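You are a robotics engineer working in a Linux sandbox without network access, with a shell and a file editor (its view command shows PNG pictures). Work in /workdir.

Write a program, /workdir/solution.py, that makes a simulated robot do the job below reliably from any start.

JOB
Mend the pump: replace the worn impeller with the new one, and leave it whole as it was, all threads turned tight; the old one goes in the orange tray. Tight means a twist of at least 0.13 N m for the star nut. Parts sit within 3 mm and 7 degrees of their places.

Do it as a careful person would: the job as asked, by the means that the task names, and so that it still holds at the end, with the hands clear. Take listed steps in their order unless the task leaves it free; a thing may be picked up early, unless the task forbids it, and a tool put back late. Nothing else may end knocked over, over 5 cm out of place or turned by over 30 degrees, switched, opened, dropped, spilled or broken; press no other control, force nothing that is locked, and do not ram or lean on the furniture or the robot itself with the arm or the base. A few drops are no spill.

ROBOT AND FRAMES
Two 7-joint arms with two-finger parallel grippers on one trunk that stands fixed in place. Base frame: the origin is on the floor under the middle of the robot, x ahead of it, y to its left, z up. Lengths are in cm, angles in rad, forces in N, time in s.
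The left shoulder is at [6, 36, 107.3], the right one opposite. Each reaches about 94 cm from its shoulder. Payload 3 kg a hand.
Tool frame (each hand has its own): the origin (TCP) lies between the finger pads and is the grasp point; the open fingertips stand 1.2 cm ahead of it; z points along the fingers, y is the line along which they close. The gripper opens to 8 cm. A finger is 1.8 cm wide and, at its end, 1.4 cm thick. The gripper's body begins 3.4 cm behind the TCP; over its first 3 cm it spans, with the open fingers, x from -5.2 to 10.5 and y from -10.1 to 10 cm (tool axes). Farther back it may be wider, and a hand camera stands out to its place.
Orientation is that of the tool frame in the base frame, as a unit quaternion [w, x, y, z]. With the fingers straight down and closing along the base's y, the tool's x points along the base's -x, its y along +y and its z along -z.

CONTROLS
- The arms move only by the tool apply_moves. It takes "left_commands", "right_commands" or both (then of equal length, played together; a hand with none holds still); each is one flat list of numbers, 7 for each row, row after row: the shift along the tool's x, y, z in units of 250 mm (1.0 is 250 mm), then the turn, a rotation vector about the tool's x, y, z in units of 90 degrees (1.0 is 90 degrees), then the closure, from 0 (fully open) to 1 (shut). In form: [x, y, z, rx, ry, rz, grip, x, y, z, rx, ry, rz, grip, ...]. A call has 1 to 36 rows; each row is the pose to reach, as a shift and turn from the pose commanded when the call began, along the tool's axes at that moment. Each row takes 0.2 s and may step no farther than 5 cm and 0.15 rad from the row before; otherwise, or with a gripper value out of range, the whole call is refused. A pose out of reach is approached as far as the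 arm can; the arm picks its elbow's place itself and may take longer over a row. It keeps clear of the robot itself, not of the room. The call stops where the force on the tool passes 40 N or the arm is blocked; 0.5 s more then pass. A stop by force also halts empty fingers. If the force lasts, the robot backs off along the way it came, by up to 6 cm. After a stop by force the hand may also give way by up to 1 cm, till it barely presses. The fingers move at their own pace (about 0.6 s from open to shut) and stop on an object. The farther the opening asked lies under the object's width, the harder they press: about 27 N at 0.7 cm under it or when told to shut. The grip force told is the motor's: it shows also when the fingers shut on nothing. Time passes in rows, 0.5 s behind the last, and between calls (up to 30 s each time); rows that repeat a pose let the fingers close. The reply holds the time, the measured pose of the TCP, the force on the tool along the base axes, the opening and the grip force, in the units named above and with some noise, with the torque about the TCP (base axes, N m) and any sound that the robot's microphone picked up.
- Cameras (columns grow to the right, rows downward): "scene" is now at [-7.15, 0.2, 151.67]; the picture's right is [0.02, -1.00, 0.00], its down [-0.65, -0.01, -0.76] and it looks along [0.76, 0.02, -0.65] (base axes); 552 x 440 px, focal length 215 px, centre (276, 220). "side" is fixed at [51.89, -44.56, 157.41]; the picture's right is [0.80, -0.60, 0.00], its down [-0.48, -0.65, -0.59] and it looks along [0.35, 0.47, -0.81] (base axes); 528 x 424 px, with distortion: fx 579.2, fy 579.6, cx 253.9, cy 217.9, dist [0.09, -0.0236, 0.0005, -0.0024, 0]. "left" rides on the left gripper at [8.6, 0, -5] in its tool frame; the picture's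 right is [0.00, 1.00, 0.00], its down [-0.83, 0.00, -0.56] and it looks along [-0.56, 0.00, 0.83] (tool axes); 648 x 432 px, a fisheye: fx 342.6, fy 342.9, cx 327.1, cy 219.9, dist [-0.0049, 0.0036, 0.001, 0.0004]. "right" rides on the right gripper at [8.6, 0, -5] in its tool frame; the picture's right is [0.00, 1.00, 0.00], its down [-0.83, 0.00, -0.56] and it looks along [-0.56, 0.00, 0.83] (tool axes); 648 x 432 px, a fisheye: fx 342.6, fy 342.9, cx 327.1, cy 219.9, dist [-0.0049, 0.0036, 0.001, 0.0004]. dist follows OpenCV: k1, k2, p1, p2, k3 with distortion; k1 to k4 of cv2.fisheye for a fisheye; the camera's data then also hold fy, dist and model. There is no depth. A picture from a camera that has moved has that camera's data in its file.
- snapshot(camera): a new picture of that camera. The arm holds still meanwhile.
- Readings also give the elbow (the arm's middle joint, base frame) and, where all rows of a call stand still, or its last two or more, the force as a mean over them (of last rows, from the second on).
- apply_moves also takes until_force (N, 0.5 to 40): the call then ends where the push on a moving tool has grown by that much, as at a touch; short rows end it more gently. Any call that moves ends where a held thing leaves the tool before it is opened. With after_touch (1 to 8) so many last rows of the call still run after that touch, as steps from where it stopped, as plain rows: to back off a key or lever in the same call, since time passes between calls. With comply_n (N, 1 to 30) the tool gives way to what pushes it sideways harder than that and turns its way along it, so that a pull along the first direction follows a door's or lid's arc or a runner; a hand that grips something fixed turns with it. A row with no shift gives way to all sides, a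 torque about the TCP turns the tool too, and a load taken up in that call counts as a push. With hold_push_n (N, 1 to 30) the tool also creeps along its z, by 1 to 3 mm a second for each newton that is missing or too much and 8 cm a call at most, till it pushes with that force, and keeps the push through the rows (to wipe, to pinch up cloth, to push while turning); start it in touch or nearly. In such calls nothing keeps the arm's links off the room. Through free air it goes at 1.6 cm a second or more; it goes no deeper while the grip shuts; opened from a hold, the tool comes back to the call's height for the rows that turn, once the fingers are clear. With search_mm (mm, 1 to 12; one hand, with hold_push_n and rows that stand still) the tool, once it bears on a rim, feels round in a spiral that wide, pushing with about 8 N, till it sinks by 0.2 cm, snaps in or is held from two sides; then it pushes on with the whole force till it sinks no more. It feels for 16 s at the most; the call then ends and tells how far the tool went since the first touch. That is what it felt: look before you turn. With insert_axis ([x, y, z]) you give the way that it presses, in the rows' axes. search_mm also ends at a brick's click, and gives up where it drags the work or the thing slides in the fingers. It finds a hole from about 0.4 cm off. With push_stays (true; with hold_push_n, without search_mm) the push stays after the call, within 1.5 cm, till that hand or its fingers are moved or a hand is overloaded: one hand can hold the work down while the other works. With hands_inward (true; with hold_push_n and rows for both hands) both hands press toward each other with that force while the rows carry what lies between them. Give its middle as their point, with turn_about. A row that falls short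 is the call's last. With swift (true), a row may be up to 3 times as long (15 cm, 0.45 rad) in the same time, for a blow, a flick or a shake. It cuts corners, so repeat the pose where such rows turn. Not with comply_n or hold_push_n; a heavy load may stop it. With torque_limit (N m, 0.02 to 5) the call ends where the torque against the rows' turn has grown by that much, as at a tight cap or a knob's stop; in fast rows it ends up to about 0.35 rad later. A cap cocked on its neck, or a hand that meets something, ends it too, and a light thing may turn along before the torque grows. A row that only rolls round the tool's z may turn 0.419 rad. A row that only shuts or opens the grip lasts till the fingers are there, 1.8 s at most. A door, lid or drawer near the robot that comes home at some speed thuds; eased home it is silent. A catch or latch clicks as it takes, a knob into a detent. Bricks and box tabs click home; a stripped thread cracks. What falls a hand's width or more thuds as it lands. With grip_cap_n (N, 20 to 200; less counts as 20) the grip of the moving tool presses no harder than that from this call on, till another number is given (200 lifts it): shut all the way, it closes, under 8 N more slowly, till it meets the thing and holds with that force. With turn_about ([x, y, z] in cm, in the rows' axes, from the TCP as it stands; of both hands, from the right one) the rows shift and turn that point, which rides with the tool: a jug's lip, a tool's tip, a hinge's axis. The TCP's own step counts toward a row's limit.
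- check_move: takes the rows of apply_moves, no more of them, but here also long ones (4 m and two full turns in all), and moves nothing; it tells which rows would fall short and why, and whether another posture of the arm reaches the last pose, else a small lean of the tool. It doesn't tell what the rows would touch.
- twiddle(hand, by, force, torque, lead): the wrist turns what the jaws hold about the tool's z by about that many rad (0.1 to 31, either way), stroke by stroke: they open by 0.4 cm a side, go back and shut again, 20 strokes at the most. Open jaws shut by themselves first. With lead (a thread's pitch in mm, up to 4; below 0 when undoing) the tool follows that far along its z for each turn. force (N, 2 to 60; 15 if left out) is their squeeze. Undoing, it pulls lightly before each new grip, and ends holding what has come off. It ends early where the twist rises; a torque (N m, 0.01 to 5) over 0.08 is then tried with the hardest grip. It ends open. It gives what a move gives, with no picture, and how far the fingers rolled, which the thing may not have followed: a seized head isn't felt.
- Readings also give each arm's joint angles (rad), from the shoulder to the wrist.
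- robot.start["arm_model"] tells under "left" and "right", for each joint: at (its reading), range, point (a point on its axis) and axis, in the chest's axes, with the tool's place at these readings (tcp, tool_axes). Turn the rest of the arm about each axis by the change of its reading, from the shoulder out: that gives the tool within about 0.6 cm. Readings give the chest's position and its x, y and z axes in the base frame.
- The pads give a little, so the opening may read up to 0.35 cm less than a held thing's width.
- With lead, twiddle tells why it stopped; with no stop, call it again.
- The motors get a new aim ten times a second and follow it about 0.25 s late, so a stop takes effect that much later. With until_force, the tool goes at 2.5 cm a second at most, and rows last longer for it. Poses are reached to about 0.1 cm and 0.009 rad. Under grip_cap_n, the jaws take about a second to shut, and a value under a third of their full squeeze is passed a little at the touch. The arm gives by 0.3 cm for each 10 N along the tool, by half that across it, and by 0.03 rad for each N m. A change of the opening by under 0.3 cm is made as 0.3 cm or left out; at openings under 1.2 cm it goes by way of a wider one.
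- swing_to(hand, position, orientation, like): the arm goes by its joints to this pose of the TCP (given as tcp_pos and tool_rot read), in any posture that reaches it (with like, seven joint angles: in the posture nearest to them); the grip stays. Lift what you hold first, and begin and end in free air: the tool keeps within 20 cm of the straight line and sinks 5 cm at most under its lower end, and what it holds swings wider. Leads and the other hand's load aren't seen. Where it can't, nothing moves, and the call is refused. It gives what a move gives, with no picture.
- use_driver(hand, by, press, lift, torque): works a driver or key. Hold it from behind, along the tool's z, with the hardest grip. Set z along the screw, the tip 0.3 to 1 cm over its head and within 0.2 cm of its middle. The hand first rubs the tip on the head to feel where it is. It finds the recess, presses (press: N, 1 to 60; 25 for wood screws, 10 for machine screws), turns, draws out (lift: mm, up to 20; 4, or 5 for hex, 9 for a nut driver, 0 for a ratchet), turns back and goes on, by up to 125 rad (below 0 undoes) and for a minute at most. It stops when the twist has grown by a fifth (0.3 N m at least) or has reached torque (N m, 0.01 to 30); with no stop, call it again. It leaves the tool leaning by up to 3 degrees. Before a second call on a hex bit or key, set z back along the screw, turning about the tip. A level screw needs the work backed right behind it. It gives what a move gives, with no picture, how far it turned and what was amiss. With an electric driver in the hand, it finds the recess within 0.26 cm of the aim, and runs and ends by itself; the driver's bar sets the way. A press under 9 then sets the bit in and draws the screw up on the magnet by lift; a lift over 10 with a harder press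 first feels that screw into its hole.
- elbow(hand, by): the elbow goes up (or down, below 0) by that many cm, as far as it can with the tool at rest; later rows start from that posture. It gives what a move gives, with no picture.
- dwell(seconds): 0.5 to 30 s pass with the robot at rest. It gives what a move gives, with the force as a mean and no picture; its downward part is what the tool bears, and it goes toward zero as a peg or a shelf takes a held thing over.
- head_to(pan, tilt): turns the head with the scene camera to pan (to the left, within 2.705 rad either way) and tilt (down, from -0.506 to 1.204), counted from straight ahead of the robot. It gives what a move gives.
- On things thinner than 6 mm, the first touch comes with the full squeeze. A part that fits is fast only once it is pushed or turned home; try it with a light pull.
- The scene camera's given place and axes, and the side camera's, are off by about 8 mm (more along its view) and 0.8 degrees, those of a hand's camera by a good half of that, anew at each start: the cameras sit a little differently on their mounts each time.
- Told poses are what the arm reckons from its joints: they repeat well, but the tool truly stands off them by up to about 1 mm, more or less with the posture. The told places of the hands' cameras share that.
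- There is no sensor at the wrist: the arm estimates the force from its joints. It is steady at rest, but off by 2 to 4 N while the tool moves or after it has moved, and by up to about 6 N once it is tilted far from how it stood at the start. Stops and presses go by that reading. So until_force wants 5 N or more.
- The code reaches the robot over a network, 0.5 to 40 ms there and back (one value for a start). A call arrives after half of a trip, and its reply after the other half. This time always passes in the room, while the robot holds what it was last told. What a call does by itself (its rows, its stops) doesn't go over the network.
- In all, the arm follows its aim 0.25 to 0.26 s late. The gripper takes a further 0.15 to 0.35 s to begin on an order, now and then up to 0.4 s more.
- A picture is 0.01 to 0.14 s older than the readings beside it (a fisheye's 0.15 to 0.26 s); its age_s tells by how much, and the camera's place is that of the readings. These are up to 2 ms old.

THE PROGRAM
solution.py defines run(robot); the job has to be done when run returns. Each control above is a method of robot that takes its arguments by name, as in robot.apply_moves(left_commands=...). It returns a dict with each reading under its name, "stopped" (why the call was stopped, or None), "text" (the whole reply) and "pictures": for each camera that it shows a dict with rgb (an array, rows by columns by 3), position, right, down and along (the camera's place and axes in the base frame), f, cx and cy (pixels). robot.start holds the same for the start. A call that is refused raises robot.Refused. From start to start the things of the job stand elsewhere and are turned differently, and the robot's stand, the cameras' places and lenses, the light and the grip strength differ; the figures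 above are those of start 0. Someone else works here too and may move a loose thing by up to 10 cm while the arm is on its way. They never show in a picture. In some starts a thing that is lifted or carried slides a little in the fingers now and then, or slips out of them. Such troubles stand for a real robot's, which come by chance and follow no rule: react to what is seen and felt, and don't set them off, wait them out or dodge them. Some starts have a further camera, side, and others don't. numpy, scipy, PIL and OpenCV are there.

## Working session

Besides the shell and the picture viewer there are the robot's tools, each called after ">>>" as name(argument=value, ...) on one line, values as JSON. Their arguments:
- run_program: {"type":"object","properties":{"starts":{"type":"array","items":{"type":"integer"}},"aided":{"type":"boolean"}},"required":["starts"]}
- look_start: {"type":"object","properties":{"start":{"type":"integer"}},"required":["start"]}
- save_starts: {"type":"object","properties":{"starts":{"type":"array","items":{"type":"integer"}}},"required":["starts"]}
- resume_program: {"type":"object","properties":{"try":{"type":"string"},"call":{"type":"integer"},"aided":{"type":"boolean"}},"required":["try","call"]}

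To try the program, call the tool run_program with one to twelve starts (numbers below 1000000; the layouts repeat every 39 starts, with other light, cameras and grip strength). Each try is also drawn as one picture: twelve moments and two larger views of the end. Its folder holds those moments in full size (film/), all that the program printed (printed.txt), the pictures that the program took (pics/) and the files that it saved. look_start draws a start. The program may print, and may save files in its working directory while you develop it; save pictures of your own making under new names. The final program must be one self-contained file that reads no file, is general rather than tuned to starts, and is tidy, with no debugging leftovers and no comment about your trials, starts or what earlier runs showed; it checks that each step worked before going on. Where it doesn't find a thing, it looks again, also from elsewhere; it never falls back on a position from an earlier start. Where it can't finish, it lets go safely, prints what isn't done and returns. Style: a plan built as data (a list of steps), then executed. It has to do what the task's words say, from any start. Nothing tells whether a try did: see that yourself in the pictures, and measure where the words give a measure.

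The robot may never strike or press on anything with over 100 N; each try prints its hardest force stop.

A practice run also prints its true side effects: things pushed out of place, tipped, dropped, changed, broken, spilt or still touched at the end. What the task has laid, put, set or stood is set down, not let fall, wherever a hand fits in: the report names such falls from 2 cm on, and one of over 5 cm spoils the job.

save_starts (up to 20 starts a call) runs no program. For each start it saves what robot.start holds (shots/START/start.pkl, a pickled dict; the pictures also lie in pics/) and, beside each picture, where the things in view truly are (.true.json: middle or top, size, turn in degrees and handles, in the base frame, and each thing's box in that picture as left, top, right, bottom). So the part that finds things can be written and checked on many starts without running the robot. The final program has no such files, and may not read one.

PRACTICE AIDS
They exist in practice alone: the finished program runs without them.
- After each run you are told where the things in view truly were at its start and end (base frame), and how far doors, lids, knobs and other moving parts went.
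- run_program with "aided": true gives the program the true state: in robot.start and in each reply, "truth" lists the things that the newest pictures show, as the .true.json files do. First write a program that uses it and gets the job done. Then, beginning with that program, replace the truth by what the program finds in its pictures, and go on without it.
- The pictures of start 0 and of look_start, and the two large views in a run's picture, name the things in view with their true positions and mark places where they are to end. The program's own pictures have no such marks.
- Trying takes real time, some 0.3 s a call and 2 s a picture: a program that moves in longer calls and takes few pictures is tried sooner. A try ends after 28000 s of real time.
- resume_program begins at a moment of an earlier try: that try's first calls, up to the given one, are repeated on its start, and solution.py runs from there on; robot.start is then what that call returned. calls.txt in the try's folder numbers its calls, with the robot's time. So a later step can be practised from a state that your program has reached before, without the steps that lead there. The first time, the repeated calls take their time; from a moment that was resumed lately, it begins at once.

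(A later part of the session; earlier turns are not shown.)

View /workdir/dev/o.png

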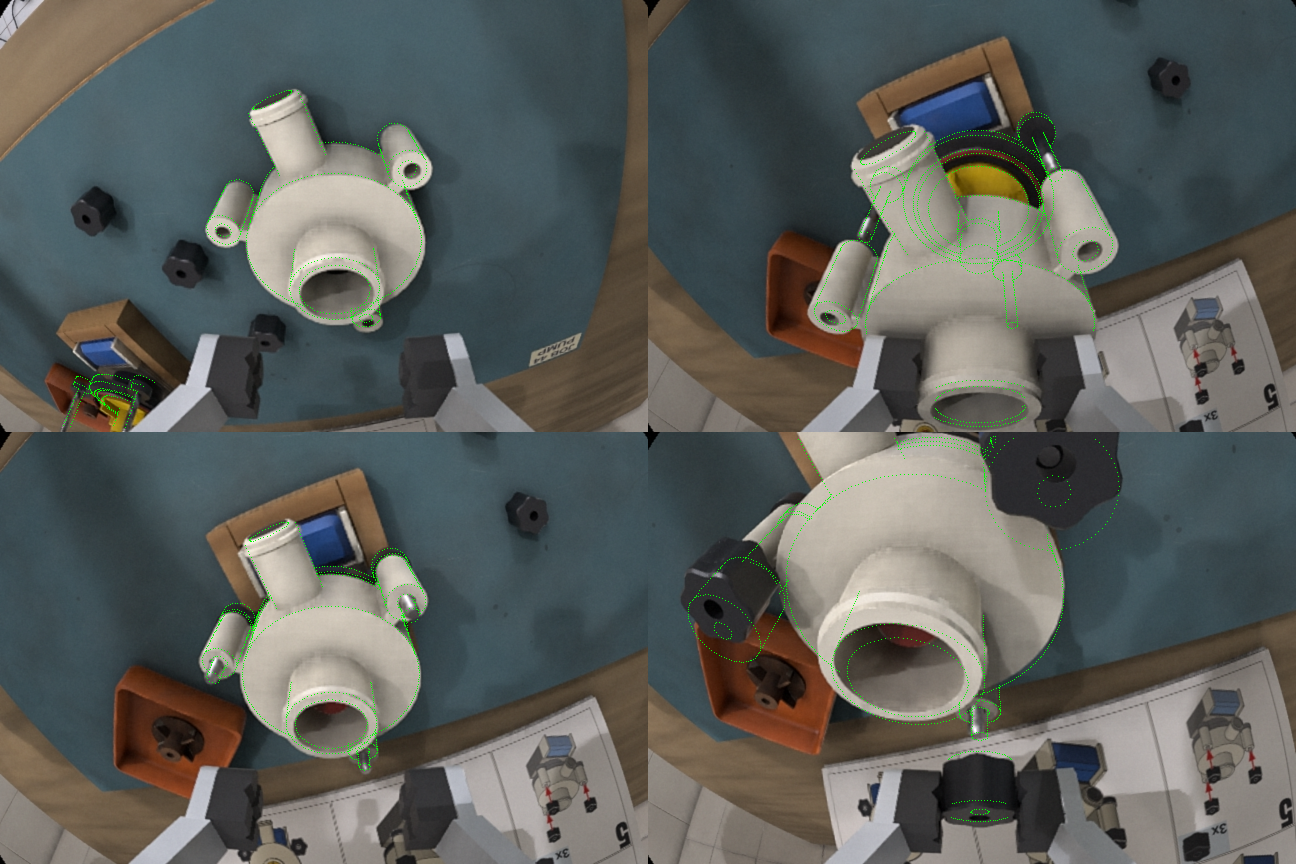

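```bash
cd /workdir/dev/src; wc -l *.py; cat a_geom.py b_parts.py
```

```text
  198 a_geom.py
  106 b_parts.py
  253 c_view.py
  178 d_bench.py
  131 e_hand.py
   80 f_plan.py
  447 g_job.py
 1393 total
"""Mend the drain pump: swap the worn impeller for the new one.

The hand cameras find the parts by colour and then by fitting their known shapes
to the edges in the picture. PLAN, at the end, lists the steps of the job.

Lengths are in cm, angles in rad, forces in N. A pose is a 4 x 4 matrix. A part's
own frame has its origin in the middle of its foot and z up along its axis; the
pump's frame lies on the flange, with x toward the stud opposite the outlet.
"""
import copy
import itertools
import math
from dataclasses import dataclass
from functools import lru_cache
from math import radians

import cv2
import numpy as np
from scipy.ndimage import map_coordinates
from scipy.spatial import KDTree
from scipy.spatial.transform import Rotation

UP = np.array([0.0, 0.0, 1.0])


class Trouble(Exception):
    """Something did not go as the step expected."""


# ---------------------------------------------------------------- geometry

def spin(vector):
    return Rotation.from_rotvec(np.array(vector, float)).as_matrix()


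def rotvec(matrix):
    return Rotation.from_matrix(matrix).as_rotvec()


def pose(position=(0, 0, 0), rotation=None):
    result = np.eye(4)
    result[:3, 3] = position
    if rotation is not None:
        result[:3, :3] = rotation
    return result


def upright(position, yaw=0.0):
    return pose(position, spin(yaw * UP))


def downward(position, yaw=0.0, pitch=0.0):
    """A tool pose with the fingers down; pitch leans them away from the camera."""
    return pose(position, spin(yaw * UP) @ spin((0, math.pi - pitch, 0)))


def apply(frame, points):
    return np.asarray(points, float) @ frame[:3, :3].T + frame[:3, 3]


def invert(frame):
    return pose(-frame[:3, :3].T @ frame[:3, 3], frame[:3, :3].T)


def shifted(frame, offset):
    return pose(frame[:3, 3] + offset, frame[:3, :3])


def raised(frame, height):
    return shifted(frame, height * UP)


def turned(frame, yaw):
    """The frame turned about the upright line through its origin."""
    return pose(frame[:3, 3], spin(yaw * UP) @ frame[:3, :3])


def nudged(frame, change):
    """The frame moved by a small shift and turn along its own axes."""
    return frame @ pose(change[:3], spin(change[3:]))


def heading(frame):
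    return math.atan2(-frame[0, 1], frame[1, 1])


def wrap(angle):
    return (angle + math.pi) % math.tau - math.pi


def apart(first, second):
    """Level distance between two poses."""
    return float(np.linalg.norm(first[:2, 3] - second[:2, 3]))


class Prism:
    """A solid whose section is a rounded rectangle: a box, a cylinder or a tray.

    rims says which ends show their outer edge, bores gives the radius of a hole in
    each end, and one that is not drawn has no edges to look for. A shape is a list
    of prisms.
    """

    def __init__(self, z0, z1, radius=0.0, half=(0.0, 0.0), at=(0.0, 0.0), frame=np.eye(4),
                 rims=(True, True), bores=(0.0, 0.0), drawn=True):
        self.frame = frame @ pose((*at, 0))
        self.back = invert(self.frame)
        self.ends, self.radius, self.half = (z0, z1), radius, np.array(half, float)
        self.rims, self.bores, self.drawn = rims, bores, drawn
        count = max(int(16 * self.half.max() + 13 * radius), 16)
        rings = [self.ring(z, count)[0] for z in np.linspace(z0, z1, int(2 * (z1 - z0)) + 2)]
        self.hull = np.vstack([rings[0], rings[-1]])
        shrink = [] if bores[1] else np.linspace(0, 1, count // 6, endpoint=False)
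        self.skin = np.vstack(rings + [rings[-1] * (part, part, 1) for part in shrink])

    def ring(self, z, count, radius=None):
        """Points round the section at height z and their tangents, in its own frame."""
        radius = self.radius if radius is None else radius
        if not self.half.any():
            angle = (np.arange(count) + 0.5) * math.tau / count
            out = np.column_stack([np.cos(angle), np.sin(angle)])
            flat = radius * out
        else:
            along = np.linspace(-1, 1, max(count // 4, 2))
            side = np.column_stack([np.ones_like(along), along])
            quarter = np.array([[0, 1], [-1, 0]])
            turns = [np.linalg.matrix_power(quarter, k) for k in range(4)]
            out = np.vstack([np.tile(turn[0], (len(along), 1)) for turn in turns])
            flat = np.vstack([side @ turn for turn in turns]) * self.half + radius * out
        level = np.zeros(len(flat))
        return (np.column_stack([flat, level + z]),
                np.column_stack([-out[:, 1], out[:, 0], level]))

    def outside(self, points):
        """Signed distances of points beyond its sides and beyond its ends."""
        x, y, z = np.moveaxis(apply(self.back, points), -1, 0)
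        x, y = np.abs(x) - self.half[0], np.abs(y) - self.half[1]
        side = np.hypot(np.maximum(x, 0), np.maximum(y, 0)) + np.minimum(np.maximum(x, y), 0)
        return side - self.radius, np.maximum(self.ends[0] - z, z - self.ends[1])

    def distance(self, points):
        """Signed distance of points from its surface."""
        side, end = self.outside(points)
        return (np.hypot(np.maximum(side, 0), np.maximum(end, 0))
                + np.minimum(np.maximum(side, end), 0))

    def edges(self, eye, spacing):
        """Points and tangents of the lines that it may show to an eye."""
        eye = apply(self.back, eye)
        lines = []
        for z, rim, bore in zip(self.ends, self.rims, self.bores):
            for radius in [self.radius] * rim + [bore] * bool(bore):
                girth = math.tau * radius + 4 * self.half.sum()
                lines.append(self.ring(z, max(int(girth / spacing), 12), radius))
        span = np.linalg.norm(eye[:2])
        if not self.half.any() and span > 1.2 * self.radius:
            heights = np.arange(self.ends[0] + spacing, self.ends[1] - spacing / 2, spacing)
            for side in (-1, 1):
                angle = math.atan2(eye[1], eye[0]) + side * math.acos(self.radius / span)
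                foot = self.radius * np.array([math.cos(angle), math.sin(angle), 0])
                lines.append((foot + np.outer(heights, UP), np.tile(UP, (len(heights), 1))))
        points, tangents = map(np.vstack, zip(*lines))
        return apply(self.frame, points), tangents @ self.frame[:3, :3].T


def box(x, y, z):
    return Prism(*z, half=((x[1] - x[0]) / 2, (y[1] - y[0]) / 2), at=(sum(x) / 2, sum(y) / 2),
                 drawn=False)


def placed(shape, frame):
    moved = [copy.copy(prism) for prism in shape]
    for prism in moved:
        prism.frame = frame @ prism.frame
        prism.back = invert(prism.frame)
    return moved


def hull(shape):
    return np.vstack([apply(prism.frame, prism.hull) for prism in shape])


def skin(shape):
    return np.vstack([apply(prism.frame, prism.skin) for prism in shape])


def distance(shape, points):
    return np.min([prism.distance(points) for prism in shape], axis=0)


def hidden(shape, points, eye):
    """Which of the points the shape hides from the eye."""
    toward = eye - points
    toward /= np.linalg.norm(toward, axis=1, keepdims=True)
    steps = np.geomspace(0.08, 14, 26)[:, None, None]
    return (distance(shape, points + steps * toward) < -0.025).any(axis=0)


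# --------------------------------------------------- the things of the job

@dataclass(eq=False)
class Kind:
    """A kind of thing.

    colour lists bounds of its tints (see View.balance), width is taken where the
    fingers hold it, ledge is the height that the fingertips must stay above, and
    period is the turn after which it looks the same again (0 for a round thing).
    """
    name: str
    shape: list
    colour: list
    width: float = 0.0
    ledge: float = 0.0
    period: float = 0.0
    count: int = 1

    def yaws(self):
        return np.arange(0, self.period + 0.01, radians(12))


@dataclass(eq=False)
class Slot:
    """A part's place on the pump.

    pin is how far the shaft or studs stand above the seat. The last of the way may
    be a thread of some length, or a push that snaps the part home.
    """
    kinds: tuple
    seat: np.ndarray
    pin: float
    thread: float = 0.0
    snaps: bool = False


@dataclass(eq=False)
class Thing:
    """Its frame is in the pump's if it has a slot, and in the tool's while it is held."""
    kind: Kind
    frame: np.ndarray
    slot: Slot = None


FLANGE = 4.6
THREAD_PITCH = 0.08
STUDS = [(4.2 * math.cos(radians(a)), 4.2 * math.sin(radians(a))) for a in (-125, 125, 0)]
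OUTLET = pose((0, 0, 1.4), spin((0, -math.pi / 2, 0)))
TOP_RIM, NO_RIMS = (False, True), (False, False)

MOTOR = [
    Prism(-0.6, 0, 3.4), Prism(0, 0.25, 2.9, rims=TOP_RIM, bores=(0, 2.7)),
    Prism(0, 2.55, 0.29, rims=TOP_RIM),
    *[Prism(-0.6, 0, 0.75, at=at) for at in STUDS],
    *[Prism(0, 3.55, 0.24, at=at, rims=TOP_RIM) for at in STUDS],
    box((-6.1, 3.7), (-3.8, 3.8), (-FLANGE, -2.6)), box((-4.8, 2.5), (-2.6, 2.6), (-2.6, -0.6))]
HOUSING_SHAPE = [
    Prism(0, 2.7, 3.3), Prism(2.7, 4.7, 1.48, rims=TOP_RIM, bores=(0, 1.17)),
    Prism(3.0, 5.8, 0.9, frame=OUTLET, rims=NO_RIMS, bores=(0, 0.7)),
    *[Prism(0, 2.7, 0.65, at=at, bores=(0.3, 0.3)) for at in STUDS]]
IMPELLER_SHAPE = [Prism(0, 0.25, 2.2, bores=(0.3, 0)),
                  Prism(0.25, 2.02, 0.85, rims=TOP_RIM, bores=(0, 0.3))]

ANY = (-9, 9)
TRAY = Kind("orange tray", [Prism(0, 2.5, 0.8, half=(4.7, 3.7), bores=(0, 0.5))],
            [((0.68, 1.25), (-9, -0.3), ANY)], period=math.pi)
HOUSING = Kind("housing", HOUSING_SHAPE, [((0.15, 0.36), (-0.28, -0.08), ANY)],
               width=2.95, ledge=2.7, period=math.tau)
NEW = Kind("new impeller", IMPELLER_SHAPE,
           [((0.2, 0.7), (-9, -0.55), ANY), ((0.28, 0.5), (-9, -0.27), (0.3, 9))],
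           width=1.6, ledge=1.1)
WORN = Kind("worn impeller", IMPELLER_SHAPE, [((0.33, 0.7), (-0.55, -0.1), (-9, 0.3))],
            width=1.6, ledge=1.1)
KEEPER = Kind("keeper", [Prism(0.05, 1.35, 0.7, bores=(0.3, 0))],
              [((0.6, 9), (-0.22, 9), ANY), ((1.05, 9), (-0.45, 9), ANY)], width=1.3)
NUT = Kind("star nut", [Prism(0.03, 1.4, 0.97, bores=(0.24, 0.24))],
           [((0.09, 0.32), (-0.09, 0.2), (-9, 0.9)), ((0.09, 0.4), (-0.2, 0.2), (-9, -0.6)),
            ((-9, 0.4), (-0.2, 0.2), (-9, -0.95))], width=2.0, count=3)
KINDS = (TRAY, HOUSING, NEW, WORN, KEEPER, NUT)

IMPELLER_SLOT = Slot((NEW, WORN), pose(), pin=2.55)
KEEPER_SLOT = Slot((KEEPER,), pose((0, 0, 2.0)), pin=0.55, snaps=True)
HOUSING_SLOT = Slot((HOUSING,), pose(), pin=3.55)
NUT_SLOTS = [Slot((NUT,), pose((*at, 2.7)), pin=0.85, thread=0.5) for at in STUDS]
SLOTS = [IMPELLER_SLOT, KEEPER_SLOT, HOUSING_SLOT, *NUT_SLOTS]


@lru_cache(maxsize=64)
def hand_shape(gap):
    """The gripper in its tool frame: four finger boxes, the body, the camera, the wrist."""
    half = gap / 2
    spans = [((half, half + 1.4), 0.9, (-1.1, 1.2)), ((half + 0.5, half + 2.4), 1.1, (-3.4, -1.1))]
    fingers = [box((-x, x), sorted(side * v for v in y), z) for y, x, z in spans for side in (-1, 1)]
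    return fingers + [box((-2.2, 2.2), (-10.2, 10.2), (-7, -3.4)),
                      box((-3.2, 3.2), (-10.4, 10.4), (-13, -7)),
                      box((-5.4, -2.2), (-1.8, 1.8), (-10, -3.9)),
                      box((7.2, 11.2), (-1.5, 1.5), (-10, -4.2)),
                      Prism(-28, -13, 6.0)]


def grasp(kind, frame, yaw, pitch):
    """The tool pose that holds a standing part with the fingertips just above its ledge."""
    fingertips = 1.2 * math.cos(pitch) + 0.9 * abs(math.sin(pitch))
    return downward(frame[:3, 3] + (kind.ledge + 0.25 + fingertips) * UP, yaw, pitch)
```

```bash
cd /workdir/dev/src; cat c_view.py d_bench.py
```

```text
# ------------------------------------------------------------------ vision

class View:
    """A picture, the camera that took it, and the pixels that are covered in it."""

    def __init__(self, picture, mount=np.eye(4)):
        axes = np.column_stack([picture[key] for key in ("right", "down", "along")])
        self.told = pose(picture["position"], spin(rotvec(axes)))
        self.camera = self.told @ mount
        self.rgb = picture["rgb"].astype(np.float32)
        self.size = np.array(self.rgb.shape[1::-1])
        self.focal = np.array([picture["f"], picture.get("fy", picture["f"])])
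        self.middle = np.array([picture["cx"], picture["cy"]])
        self.fisheye = picture.get("model") == "fisheye"
        self.bend = np.r_[picture["dist"][::-1], 1.0] if self.fisheye else None
        self.grid = np.dstack(np.meshgrid(*map(np.arange, self.size)))
        self.covered = np.linalg.norm(self.grid - self.middle, axis=2) > 0.52 * self.size[0]
        soft = cv2.GaussianBlur(self.rgb, (0, 0), 1.0) + 4
        red, green, blue = np.moveaxis(np.log(soft), 2, 0)
        self.tints = np.dstack([red - green, blue - green, np.log(soft.mean(axis=2))])

    def lens(self, points):
        """Pixels of points given in the camera's frame."""
        off = np.maximum(np.hypot(points[..., 0], points[..., 1]), 1e-9)
        angle = np.arctan2(off, points[..., 2])
        if self.fisheye:
            radius = angle * np.polyval(self.bend, angle ** 2)
        else:
            radius = np.tan(np.minimum(angle, 1.5))
        return points[..., :2] * (radius / off)[..., None] * self.focal + self.middle

    def pixels(self, points):
        return self.lens(apply(invert(self.camera), points))

    def ground(self, pixels, height):
        """Where the rays through pixels meet a level plane."""
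        flat = (np.asarray(pixels, float) - self.middle) / self.focal
        radius = np.maximum(np.linalg.norm(flat, axis=-1, keepdims=True), 1e-9)
        angle = radius / np.polyval(self.bend, radius ** 2) if self.fisheye else np.arctan(radius)
        rays = np.concatenate([flat / radius * np.sin(angle), np.cos(angle)], axis=-1)
        rays = rays @ self.camera[:3, :3].T
        eye = self.camera[:3, 3]
        return eye + rays * (height - eye[2]) / np.minimum(rays[..., 2:], -0.02)

    def silhouette(self, shape):
        mask = np.zeros(self.rgb.shape[:2], np.uint8)
        for prism in shape:
            corners = np.round(self.pixels(hull([prism])) * 8).astype(np.int32)
            cv2.fillConvexPoly(mask, cv2.convexHull(corners), 1, shift=3)
        return mask.astype(bool)

    def without(self, mask):
        """The same view with more of it covered."""
        view = copy.copy(self)
        view.covered = self.covered | mask
        return view

    def behind(self, shape, margin=4):
        return self.without(grown(self.silhouette(shape), margin))

    def clear(self, pixels, margin=4):
        """Which pixels lie in the picture and are not covered."""
        inside = ((pixels >= margin) & (pixels < self.size - 1 - margin)).all(axis=-1)
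        column, row = np.clip(np.round(pixels), 0, self.size - 1).astype(int).T
        return inside & ~self.covered[row, column]

    def shows(self, shape):
        """The share of a shape that is in sight."""
        return self.clear(self.pixels(skin(shape))).mean()

    def marks(self, colour):
        """The clear pixels whose tints lie within a colour's bounds."""
        mask = sum(cv2.inRange(self.tints, *np.array(bounds, float).T) // 255 for bounds in colour)
        return (cv2.morphologyEx(mask, cv2.MORPH_OPEN, np.ones((3, 3))) > 0) & ~self.covered

    def bears_out(self, marks, shape, others):
        """The shares of a shape that are in sight, past the others, and of those that are marked."""
        points, eye = skin(shape), self.camera[:3, 3]
        points = points[~hidden(shape, points, eye)]
        pixels = self.pixels(0.75 * points + 0.25 * points.mean(axis=0))
        in_sight = self.clear(pixels) & ~hidden(others, points, eye)
        column, row = np.round(pixels[in_sight]).astype(int).T
        return in_sight.mean(), marks[row, column].sum() / max(len(row), 12)

    def balance(self, board):
        """Count the tints (log of red/green, blue/green and brightness) from the board's.

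        board marks the pixels that look toward it; it is the least red thing there.
        """
        tints = self.tints[board & ~self.covered]
        if len(tints):
            teal = tints[:, 0] < np.percentile(tints[:, 0], 20) + 0.1
            self.tints = self.tints - np.median(tints[teal], axis=0)

    def tones(self):
        """The picture as brightness and two stressed colour differences."""
        red, green, blue = np.moveaxis(cv2.GaussianBlur(self.rgb, (0, 0), 0.6), 2, 0)
        return np.stack([(red + green + blue) / 3, red - green, 0.7 * (green - blue)])


def grown(mask, by):
    return cv2.dilate(mask.astype(np.uint8), np.ones((2 * by + 1,) * 2, np.uint8)).astype(bool)


def blobs(mask, least=20):
    """The connected patches of a mask, largest first."""
    count, labels, stats, _ = cv2.connectedComponentsWithStats(mask.astype(np.uint8))
    areas = stats[:, cv2.CC_STAT_AREA]
    order = sorted(range(1, count), key=lambda label: -areas[label])
    return [labels == label for label in order[:8] if areas[label] >= least]


def centroid(mask):
    moments = cv2.moments(mask.astype(np.uint8))
    return np.array([moments["m10"], moments["m01"]]) / moments["m00"]


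def find_board(view, level):
    """The blue-green job board as a flat prism, or None if it is not all in the picture."""
    for redness in (-0.1, -0.05, -0.15, 0.0):
        for blob in blobs(view.marks([((-0.7, redness), (-0.2, 0.25), (2.7, 9))]), 1000):
            points = view.ground(view.grid[blob], level)[:, :2].astype(np.float32)
            middle, size, angle = cv2.minAreaRect(points)
            if 25 < min(size) < 35 and 58 < max(size) < 74:
                yaw = radians(angle + 90 * (size[0] > size[1]))
                return Prism(-1, 0, half=np.sort(size) / 2,
                             frame=upright((*middle, level), wrap(2 * yaw) / 2))
    return None


def settle(view, marks, shape, frame):
    """Slide a shape over the marked pixels; gives how well it covers them, and where."""
    height = hull(placed(shape, frame))[:, 2].mean()
    for _ in range(4):
        inner = view.silhouette(placed(shape, frame)) & ~view.covered
        near = grown(inner, 2 + int(0.25 * math.sqrt(inner.sum()))) & marks
        if not near.any():
            return 0.0, frame
        here, there = view.ground([centroid(inner), centroid(near)], height)
        frame = shifted(frame, there - here)
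        if np.linalg.norm(there - here) < 0.1:
            break
    return (inner & near).sum() / (inner | near).sum(), frame


def explain(view, marks, blob, kind, height):
    """The pose, standing at that height, in which a kind best explains a blob."""
    middle = hull(kind.shape)[:, 2].mean()
    foot = view.ground(centroid(blob), height + middle) - middle * UP
    expected = view.silhouette(placed(kind.shape, pose(foot))).sum()
    if not 0.3 * expected < blob.sum() < 3 * expected:
        return 0.0, None
    return max((settle(view, marks, kind.shape, upright(foot, yaw)) for yaw in kind.yaws()),
               key=lambda found: found[0])


class Sighting:
    """A shape's edges as matched in one view. Poses here are in the camera's frame."""

    def __init__(self, view, shape):
        self.view, self.shape, self.tones = view, shape, view.tones()

    def outline(self, frame):
        eye = invert(frame)[:3, 3]
        spacing = 2.5 * np.linalg.norm(eye) / self.view.focal[0]
        lines = [prism.edges(eye, spacing) for prism in self.shape if prism.drawn]
        points, tangents = map(np.vstack, zip(*lines))
        pixels = self.view.lens(apply(frame, points))
        run = self.view.lens(apply(frame, points + 0.01 * tangents)) - pixels
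        run /= np.maximum(np.linalg.norm(run, axis=1, keepdims=True), 1e-9)
        keep = self.view.clear(pixels) & ~hidden(self.shape, points, eye)
        self.points, self.normals = points[keep], run[keep] @ [[0, 1], [-1, 0]]
        return pixels[keep]

    def slide(self, pixels, reach):
        """The shift of the whole outline that best lines it up with the picture's edges."""
        rows, columns = np.gradient(self.tones, axis=(1, 2))
        slope = columns + 1j * rows
        field = (slope ** 2).sum(axis=0) / ((np.abs(slope) ** 2).sum(axis=0) + 9)
        field = cv2.GaussianBlur(np.dstack([field.real, field.imag]), (0, 0), 1.2)
        field = np.pad(field, ((reach, reach), (reach, reach), (0, 0)))
        twice = (self.normals @ [1, 1j]) ** 2
        score = np.zeros((2 * reach + 1,) * 2)
        for (column, row), way in zip(np.round(pixels).astype(int), twice):
            patch = field[row:row + 2 * reach + 1, column:column + 2 * reach + 1]
            score += patch[..., 0] * way.real + patch[..., 1] * way.imag
        return np.array(np.unravel_index(score.argmax(), score.shape))[::-1] - reach

    def match(self, frame, reach, slide=0):
        """Look across each outline point for the picture's edge."""
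        pixels = self.outline(frame)
        if slide:
            pixels = pixels + self.slide(pixels, slide)
        offsets = np.arange(-reach - 1.5, reach + 1.75, 0.5)
        across = pixels[:, None] + offsets[:, None] * self.normals[:, None]
        run = (self.normals @ [[0, 1], [-1, 0]])[:, None]
        grid = np.stack([across - 1.2 * run, across, across + 1.2 * run])
        profile = np.stack([map_coordinates(tone, [grid[..., 1], grid[..., 0]], order=1,
                                            mode="nearest").mean(axis=0) for tone in self.tones])
        step = np.linalg.norm(profile[..., 4:] - profile[..., :-4], axis=0)
        left, centre, right = step[:, :-2], step[:, 1:-1], step[:, 2:]
        offsets = offsets[3:-3]
        merit = (centre >= left) * (centre > right) * centre / (centre + 12)
        merit = merit * np.exp(-(offsets / reach) ** 2) * (centre > 3.5)
        best = np.arange(len(pixels)), merit.argmax(axis=1)
        curve = np.minimum(left - 2 * centre + right, -1e-6)[best]
        found = offsets[best[1]] + np.clip(0.25 * (left - right)[best] / curve, -0.3, 0.3)
        self.targets = pixels + found[:, None] * self.normals
        self.weights = (merit[best] > 0) * (centre / (centre + 8))[best]

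    def misses(self, frame):
        return ((self.view.lens(apply(frame, self.points)) - self.targets) * self.normals).sum(1)


def fit(sightings, frames, spread, slide=0):
    """Find the numbers x for which frames(x) lays each shape on its picture's edges.

    spread is how far each number may be expected from 0. Returns x and, for each
    sighting, the share of its outline that was found.
    """
    spread = np.asarray(spread, float)
    x = np.zeros(len(spread))

    def misses(at):
        return np.concatenate([s.misses(f) for s, f in zip(sightings, frames(at))])

    for stage, reach in enumerate((5, 4, 2.5, 2)):
        for sighting, frame in zip(sightings, frames(x)):
            sighting.match(frame, reach, slide * (stage == 0))
        strength = np.concatenate([s.weights for s in sightings])
        for scale in [30] * bool(slide and stage == 0) + [reach / 2, reach / 3, reach / 3]:
            now = misses(x)
            slope = np.column_stack([(misses(x + 1e-4 * unit) - now) / 1e-4
                                     for unit in np.eye(len(x))])
            weight = 0.3 * strength / (1 + (now / scale) ** 2) ** 2
            x -= np.linalg.solve(slope.T * weight @ slope + np.diag(spread ** -2.0),
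                                 slope.T * weight @ now + x / spread ** 2)
    return x, [((np.abs(s.misses(f)) < 1.2) & (s.weights > 0)).sum() / max(len(s.points), 20)
               for s, f in zip(sightings, frames(x))]


def fit_standing(view, shape, frame, spread, slide):
    """Refine where a shape stands (x, y, z, yaw); gives the share found and the pose."""
    def moved(x):
        return turned(shifted(frame, x[:3]), x[3])

    x, (share,) = fit([Sighting(view, shape)], lambda x: [invert(view.camera) @ moved(x)],
                      spread, slide)
    return share, moved(x)


# ------------------------------------------------- what is known of the bench

class Bench:
    """The board, the pump and the things on them, as last seen."""

    def __init__(self):
        self.level = 75.0
        self.board = None
        self.pump = None
        self.things = []

    def where(self, thing):
        return self.pump @ thing.frame if thing.slot else thing.frame

    def solid(self, thing):
        return placed(thing.kind.shape, self.where(thing))

    def solids(self, things):
        return [prism for thing in things for prism in self.solid(thing)]

    def in_slot(self, slot):
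        return next((thing for thing in self.things if thing.slot is slot), None)

    def loose(self, kind):
        return [thing for thing in self.things if thing.kind is kind and not thing.slot]

    def pump_shape(self, but=None):
        """The motor and all that is fitted to it, in the pump's frame."""
        fitted = [thing for thing in self.things if thing.slot and thing is not but]
        return MOTOR + [prism for thing in fitted for prism in placed(thing.kind.shape, thing.frame)]

    def floor(self, frame):
        """The height at which a thing stands there: on the board or in the tray."""
        inside = any(distance(self.solid(tray), (*frame[:2, 3], self.level + 1)) < 0
                     for tray in self.loose(TRAY))
        return self.level + 0.4 * inside

    def missing(self, held=None):
        """The kinds of which a thing is not accounted for."""
        return [kind for kind in KINDS
                if sum(thing.kind is kind for thing in self.things) + (kind is held) < kind.count]

    def on_board(self, view):
        """Balance the view's tints on the board; gives it with only the near board left clear."""
        ground, eye = view.ground(view.grid, self.level), view.camera[:3, 3]
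        board = self.board.outside(ground)[0] < -0.6
        view.balance(board)
        return view.without(~board | (np.linalg.norm(ground - eye, axis=2) > 2.6 * (eye[2] - self.level)))

    def find_pump(self, view):
        """Find the whole pump by its housing; True if it is in the view."""
        board = self.on_board(view)
        marks = board.marks(HOUSING.colour)
        found = [explain(board, marks, blob, HOUSING, self.level + FLANGE) for blob in blobs(marks)]
        score, frame = max(found, key=lambda pair: pair[0], default=(0, None))
        if score < 0.45:
            return False
        self.things = [Thing(slot.kinds[-1], slot.seat, slot) for slot in SLOTS]
        fits = [fit_standing(view, self.pump_shape(), turned(frame, radians(turn)),
                             (1, 1, 0.01, 0.2), slide=8) for turn in (0, -120, 120)]
        share, self.pump = max(fits, key=lambda pair: pair[0])
        return share > 0.35

    def refit_pump(self, view):
        share, frame = fit_standing(view, self.pump_shape(), self.pump, (0.15, 0.15, 0.001, 0.01), 6)
        if share < 0.4:
            raise Trouble("the pump does not look as it should")
        self.pump = frame

    def in_its_slot(self, view, kind, slot):
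        """The part that a view shows in a slot, at the height it has there, or None."""
        others = placed(self.pump_shape(but=self.in_slot(slot)), self.pump)
        marks = view.marks(kind.colour)

        def coloured(lift):
            shape = placed(kind.shape, self.pump @ raised(slot.seat, lift))
            return view.bears_out(marks, shape, others)[1]

        lift = max(np.arange(0, slot.pin + 0.1, 0.5), key=coloured)
        if coloured(lift) < 0.5:
            return None
        share, frame = fit_standing(view, kind.shape, self.pump @ raised(slot.seat, lift),
                                    (0.04, 0.04, 0.4, 0.005), slide=10)
        lift = frame[2, 3] - (self.pump @ slot.seat)[2, 3]
        return Thing(kind, raised(slot.seat, lift), slot) if share > 0.25 else None

    def locate(self, view, thing):
        """Measure a thing's pose in a close view."""
        if thing.slot:
            self.refit_pump(view)
            seen = self.in_its_slot(view, thing.kind, thing.slot)
            frame = seen.frame if seen else None
        else:
            kind = thing.kind
            score, frame = settle(view, view.marks(kind.colour), kind.shape, thing.frame)
            share, frame = fit_standing(view, kind.shape, frame if score > 0.7 else thing.frame,
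                                        (0.5, 0.5, 0.001, 0.2 if kind.period else 1e-4), 14)
            frame = frame if share > (0.15 if kind is TRAY else 0.35) else None
        if frame is None or thing not in self.things:
            self.things = [other for other in self.things if other is not thing]
            raise Trouble(f"the {thing.kind.name} is not where it was")
        thing.frame = frame

    def update(self, view, held=None):
        """Bring the list of loose things up to date with a view."""
        view = self.on_board(view).behind(placed(self.pump_shape(), self.pump), 6)
        for kind in KINDS:
            count = kind.count - sum(thing.kind is kind for thing in self.things if thing.slot)
            seen, unseen = self.spot(view, kind)
            others = [thing for thing in self.things if thing.slot or thing.kind is not kind]
            self.things = others + (seen + unseen)[:count - (kind is held)]
            if kind is not TRAY:
                view = view.behind(self.solids(seen), 2)

    def spot(self, view, kind):
        """Things of a kind that a view shows, and known ones that are out of its sight."""
        seen, unseen = [], []
        marks = view.marks(kind.colour)
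        for thing in self.loose(kind):
            others = self.solids(other for other in self.things if other is not thing)
            in_sight, marked = view.bears_out(marks, self.solid(thing), others)
            if in_sight < 0.6:
                unseen.append(thing)
            elif marked > 0.4:
                seen.append(thing)
        marks &= ~grown(view.silhouette(self.solids(seen)), 3)
        found = [explain(view, marks, blob, kind, self.level) for blob in blobs(marks)]
        for score, frame in sorted(found, key=lambda pair: -pair[0]):
            if score > 0.55 and view.shows(placed(kind.shape, frame)) > 0.6:
                if kind is not TRAY:
                    frame[2, 3] = self.floor(frame)
                same = [thing for thing in unseen if apart(thing.frame, frame) < 2.5]
                unseen = [thing for thing in unseen if thing not in same]
                seen.append(same[0] if same else Thing(kind, frame))
                seen[-1].frame = frame
        return seen, unseen

    def obstacles(self, but=None):
        """Points on all that stands on the board."""
        others = self.solids(thing for thing in self.things if thing is not but)
        return skin(placed(MOTOR, self.pump) + others)

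    def room(self, solid, points, below):
        """How far a solid keeps from the points, other than those well below it.

        There is no room in the board, nor behind it, where the leaflet stands.
        """
        corners = hull(solid)
        lowest = corners[:, 2].min()
        behind = apply(self.board.back, corners)[:, 0].max() - self.board.half[0]
        if lowest < self.level + 0.1 or behind > 6:
            return 0.0
        return distance(solid, points[points[:, 2] > lowest - below]).min(initial=9.0)

    def free_spots(self, kind, hands):
        """Places on the board that the hands reach, near the pump and away from the tray."""
        steps = [np.arange(-half, half, 1.5) for half in self.board.half]
        spots = apply(self.board.frame, [(x, y, 0) for x, y in itertools.product(*steps)])
        spots[:, 2] = self.level
        facing = upright((0, 0, 0), heading(self.pump))
        feet = spots[:, None] + hull(placed(kind.shape, facing))[::5]
        free = self.board.outside(feet)[0].max(axis=1) < -2.5
        for points, margin in ((self.obstacles(), 3), (skin(placed(MOTOR, self.pump)), 5.5)):
            gaps, _ = KDTree(points[:, :2]).query(feet[..., :2], distance_upper_bound=margin)
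            free &= gaps.min(axis=1) > margin
        by_leaning = 3.0 * (len(hands) - 1)
        spots = [shifted(facing, spot) for spot in spots[free]
                 if all(hand.overreach(downward(spot)) < by_leaning for hand in hands)]
        trays = [tray.frame for tray in self.loose(TRAY)]
        return sorted(spots, key=lambda spot: apart(spot, self.pump)
                      - 0.5 * sum(apart(spot, tray) for tray in trays))[:24:2]

    def tray_spots(self):
        """Places for an impeller in the tray, its middle first."""
        offsets = sorted(itertools.product((0, -2.2, 2.2), (0, -1.2, 1.2)), key=np.linalg.norm)
        return [tray.frame @ pose((x, y, 0.4)) for tray in self.loose(TRAY) for x, y in offsets]
```

```bash
cd /workdir/dev/src; cat e_hand.py f_plan.py
```

```text
# ------------------------------------------------------------------- a hand

class Hand:
    """One arm with its gripper and camera."""

    def __init__(self, robot, side):
        self.robot, self.side = robot, side
        start = robot.start
        self.shoulder = (np.array(start["arm_model"][side]["point"][0]) @ start["chest axes"]
                         + start["chest position"])
        self.outward = 1 if side == "left" else -1
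        self.rest = downward(self.shoulder + (39, 2 * self.outward, -2))
        self.heard = ""
        self.read(start)
        self.eye = apply(invert(self.tool), start["pictures"][side]["position"])
        self.opening = self.gap
        self.mount, self.calibrated = np.eye(4), False
        self.load, self.firm = None, True

    def read(self, reply):
        position, (w, x, y, z), self.gap, self.torque = (
            reply[f"{self.side}_{key}"] for key in ("tcp_pos", "tool_rot", "finger_gap", "torque"))
        self.tool = pose(position, Rotation.from_quat((x, y, z, w)).as_matrix())
        self.stopped = reply["stopped"]
        self.heard += "".join(line for line in reply["text"].splitlines() if line.startswith("heard"))

    def bearing(self, frame):
        """The heading from the shoulder to a pose."""
        x, y, _ = frame[:3, 3] - self.shoulder
        return math.atan2(y, x)

    def middle_roll(self, frame):
        """The tool's heading there with the wrist in the middle of its range."""
        return self.bearing(frame) - self.outward * radians(45)

    def roll(self, tool):
        """The tool's heading, counted the way the wrist can go."""
        middle = self.middle_roll(tool)
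        return middle + wrap(heading(tool) - middle)

    def overreach(self, tool):
        """How much too far the wrist would be from the shoulder."""
        axis = tool[:3, 2]
        wrist = tool[:3, 3] - 20.7 * axis - self.shoulder
        along = wrist @ axis
        return math.hypot(np.linalg.norm(wrist - along * axis) - 8.8, along) - 70.8

    def reaches(self, tool):
        return (self.overreach(tool) < 0
                and abs(self.roll(tool) - self.middle_roll(tool)) < radians(145))

    def within_reach(self, tool):
        """The pose, drawn toward the shoulder as far as it has to be."""
        bearing = self.bearing(tool)
        excess = max(self.overreach(tool) - 0.3, 0)
        return shifted(tool, -excess * np.array([math.cos(bearing), math.sin(bearing), 0]))

    def holds(self, kind):
        return self.opening == 0 and kind.width - 0.45 < self.gap < kind.width + 0.35

    def shape(self):
        """All that moves with the tool, with room for empty fingers to open."""
        if self.load:
            return hand_shape(self.load.kind.width) + placed(self.load.kind.shape, self.load.frame)
        return [box((-1.1, 1.1), (-6.4, 6.4), (-3.4, 1.2))] + hand_shape(0)[4:]

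    def line(self, start, goal, step):
        """Tool poses at most a step apart from start to goal."""
        first, last = self.roll(start), self.roll(goal)
        lean = turned(start, -first)[:3, :3]
        change = rotvec(lean.T @ turned(goal, -last)[:3, :3])
        way = goal[:3, 3] - start[:3, 3]
        count = 1 + int(max(np.linalg.norm(way) / step,
                            (abs(last - first) + np.linalg.norm(change)) / 0.13))
        return [self.within_reach(turned(pose(start[:3, 3] + part * way, lean @ spin(part * change)),
                                         first + part * (last - first)))
                for part in np.arange(1, count + 1) / count]

    def play(self, rows, **options):
        """Run rows of (pose from the tool as it stands, opening); False if they were stopped."""
        numbers = [[*step[:3, 3] / 25, *rotvec(step[:3, :3]) / radians(90), 1 - min(opening, 8) / 8]
                   for step, opening in rows]
        commands = {f"{self.side}_commands": np.ravel(numbers).tolist()}
        self.read(self.robot.apply_moves(**commands, **options))
        self.opening = rows[-1][1]
        if self.load and not self.holds(self.load.kind):
            name, self.load = self.load.kind.name, None
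            raise Trouble(f"the {name} has slipped out of the fingers")
        return not self.stopped

    def follow(self, path, **options):
        """Go through tool poses; False if it was stopped."""
        return all(self.play([(invert(self.tool) @ tool, self.opening) for tool in path[at:at + 20]],
                             **options) for at in range(0, len(path), 20))

    def move(self, *goals):
        """Go through free air by straight lines, and come to rest."""
        step = 2.0 if self.load else 3.5
        path = sum((self.line(*leg, step) for leg in zip((self.tool, *goals), goals)), [])
        for _ in range(2):
            if not self.follow(path + [goals[-1]] * 2):
                raise Trouble(f"the {self.side} hand was stopped: {self.stopped}")
            if np.linalg.norm(self.tool[:3, 3] - goals[-1][:3, 3]) < 0.5:
                return
            path = self.line(self.tool, goals[-1], step)
        raise Trouble(f"the {self.side} hand fell short")

    def feel(self, goal, step, force=6):
        """Go straight toward a pose until something resists; gives the way that is left."""
        self.follow(self.line(self.tool, goal, step), until_force=force)
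        return np.linalg.norm(goal[:3, 3] - self.tool[:3, 3])

    def jaws(self, opening):
        self.play([(np.eye(4), opening)])

    def turn(self, angle, count):
        """Steps that turn the tool about the upright line through its TCP."""
        axis = UP @ self.tool[:3, :3]
        return [pose(rotation=spin(axis * angle * part / count)) for part in range(count + 1)]

    def twist(self):
        """The torque on the resting tool about the upright."""
        self.read(self.robot.dwell(seconds=0.5))
        return self.torque[2]

    def look(self):
        picture = self.robot.snapshot(camera=self.side)["pictures"][self.side]
        fingers = placed(hand_shape(round(self.gap, 1))[:4], self.tool)
        return View(picture, self.mount).behind(fingers, 5)


# -------------------------------------------------- choosing poses and routes

HOVER = 4.0
PLAY = 0.9
STROKE_OPENING = 2.45
YAWS = np.radians(np.arange(-180, 180, 10))
PITCHES = np.radians((0, 11, -11, 22, -22, 27, -33))


def ranked(bench, hand, tools, kind, but=None):
    """Those of the tool poses that the hand can take, the roomiest and easiest first."""
    points, shape = bench.obstacles(but), hand_shape(kind.width + PLAY)
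    tools = [tool for tool in tools if hand.reaches(tool) and hand.reaches(raised(tool, HOVER))]
    rooms = [bench.room(placed(shape, tool), points, 0.15) for tool in tools]
    merits = [(min(room, 1.2) - 0.25 * abs(hand.roll(tool) - hand.bearing(tool))
               - 0.15 * abs(hand.roll(tool) - hand.roll(hand.tool)), tool)
              for room, tool in zip(rooms, tools) if room > 0.25]
    return [tool for _, tool in sorted(merits, key=lambda pair: -pair[0])]


def placing(bench, hand, load, targets, but=None):
    """The best tool pose that stands a held part on the first target where it can, or None."""
    for target in targets:
        turns = [0] if load.kind.period else YAWS - heading(target @ invert(load.frame))
        tools = [turned(target, turn) @ invert(load.frame) for turn in turns]
        for tool in ranked(bench, hand, tools, load.kind, but):
            return tool
    return None


def picking(bench, hand, thing, targets):
    """The least leaning grasp that sees a thing and can take it to a target, or None."""
    kind, frame = thing.kind, bench.where(thing)
    others = placed(bench.pump_shape(but=thing), bench.pump)
    top = apply(frame, [(0, 0, kind.ledge + 1.6)])
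    for pitch in PITCHES:
        tools = ranked(bench, hand, [grasp(kind, frame, yaw, pitch) for yaw in YAWS], kind, thing)
        tools = [tool for tool in tools
                 if not hidden(others, top, apply(raised(tool, HOVER), hand.eye))[0]]
        for tool in tools if kind.period else tools[:1]:
            if placing(bench, hand, Thing(kind, invert(tool) @ frame), targets, thing) is not None:
                return tool
    return None


def stroke(bench, hand, nut, way):
    """The first tool pose and the angle of a wide stroke on a nut; way is 1 to undo it."""
    frame = raised(bench.pump @ nut.slot.seat, 0.15)
    points, shape = bench.obstacles(nut), hand_shape(STROKE_OPENING)
    notch = radians(6)
    yaws = (round(hand.middle_roll(frame) / notch) + np.arange(-24, 25)) * notch
    strokes = []
    for pitch in PITCHES[:6]:
        tools = [grasp(NUT, frame, yaw, pitch) for yaw in yaws[::way]]
        free = [hand.reaches(tool) and bench.room(placed(shape, tool), points, 0.15) > 0.2
                for tool in tools]
        for first, tool in enumerate(tools):
            notches = len(list(itertools.takewhile(bool, free[first:first + 17]))) - 1
            merit = notches - 4 * abs(pitch) - 0.2 * abs(hand.roll(tool) - hand.roll(hand.tool))
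            strokes.append((merit, notches, tool))
        if max(notches for _, notches, _ in strokes) >= 14:
            break
    _, notches, tool = max(strokes, key=lambda found: found[0])
    if notches < 7:
        raise Trouble("there is no room to turn the nut")
    return tool, way * notches * notch


def route(bench, hand, goal):
    """The two poses between which the hand crosses, as low as is safe, to a goal."""
    points, shape = bench.obstacles(), hand.shape()
    lowest = bench.level + (0 if hand.load else 7)
    for height in np.arange(lowest, bench.level + 32, 1.0):
        start, end = (raised(tool, max(height - tool[2, 3], 0)) for tool in (hand.tool, goal))
        if all(bench.room(placed(shape, tool), points, 0.7) > 0.7
               for tool in [start, end] + hand.line(start, end, 1.5)):
            return start, end
    raise Trouble("there is no way past the things on the board")
```

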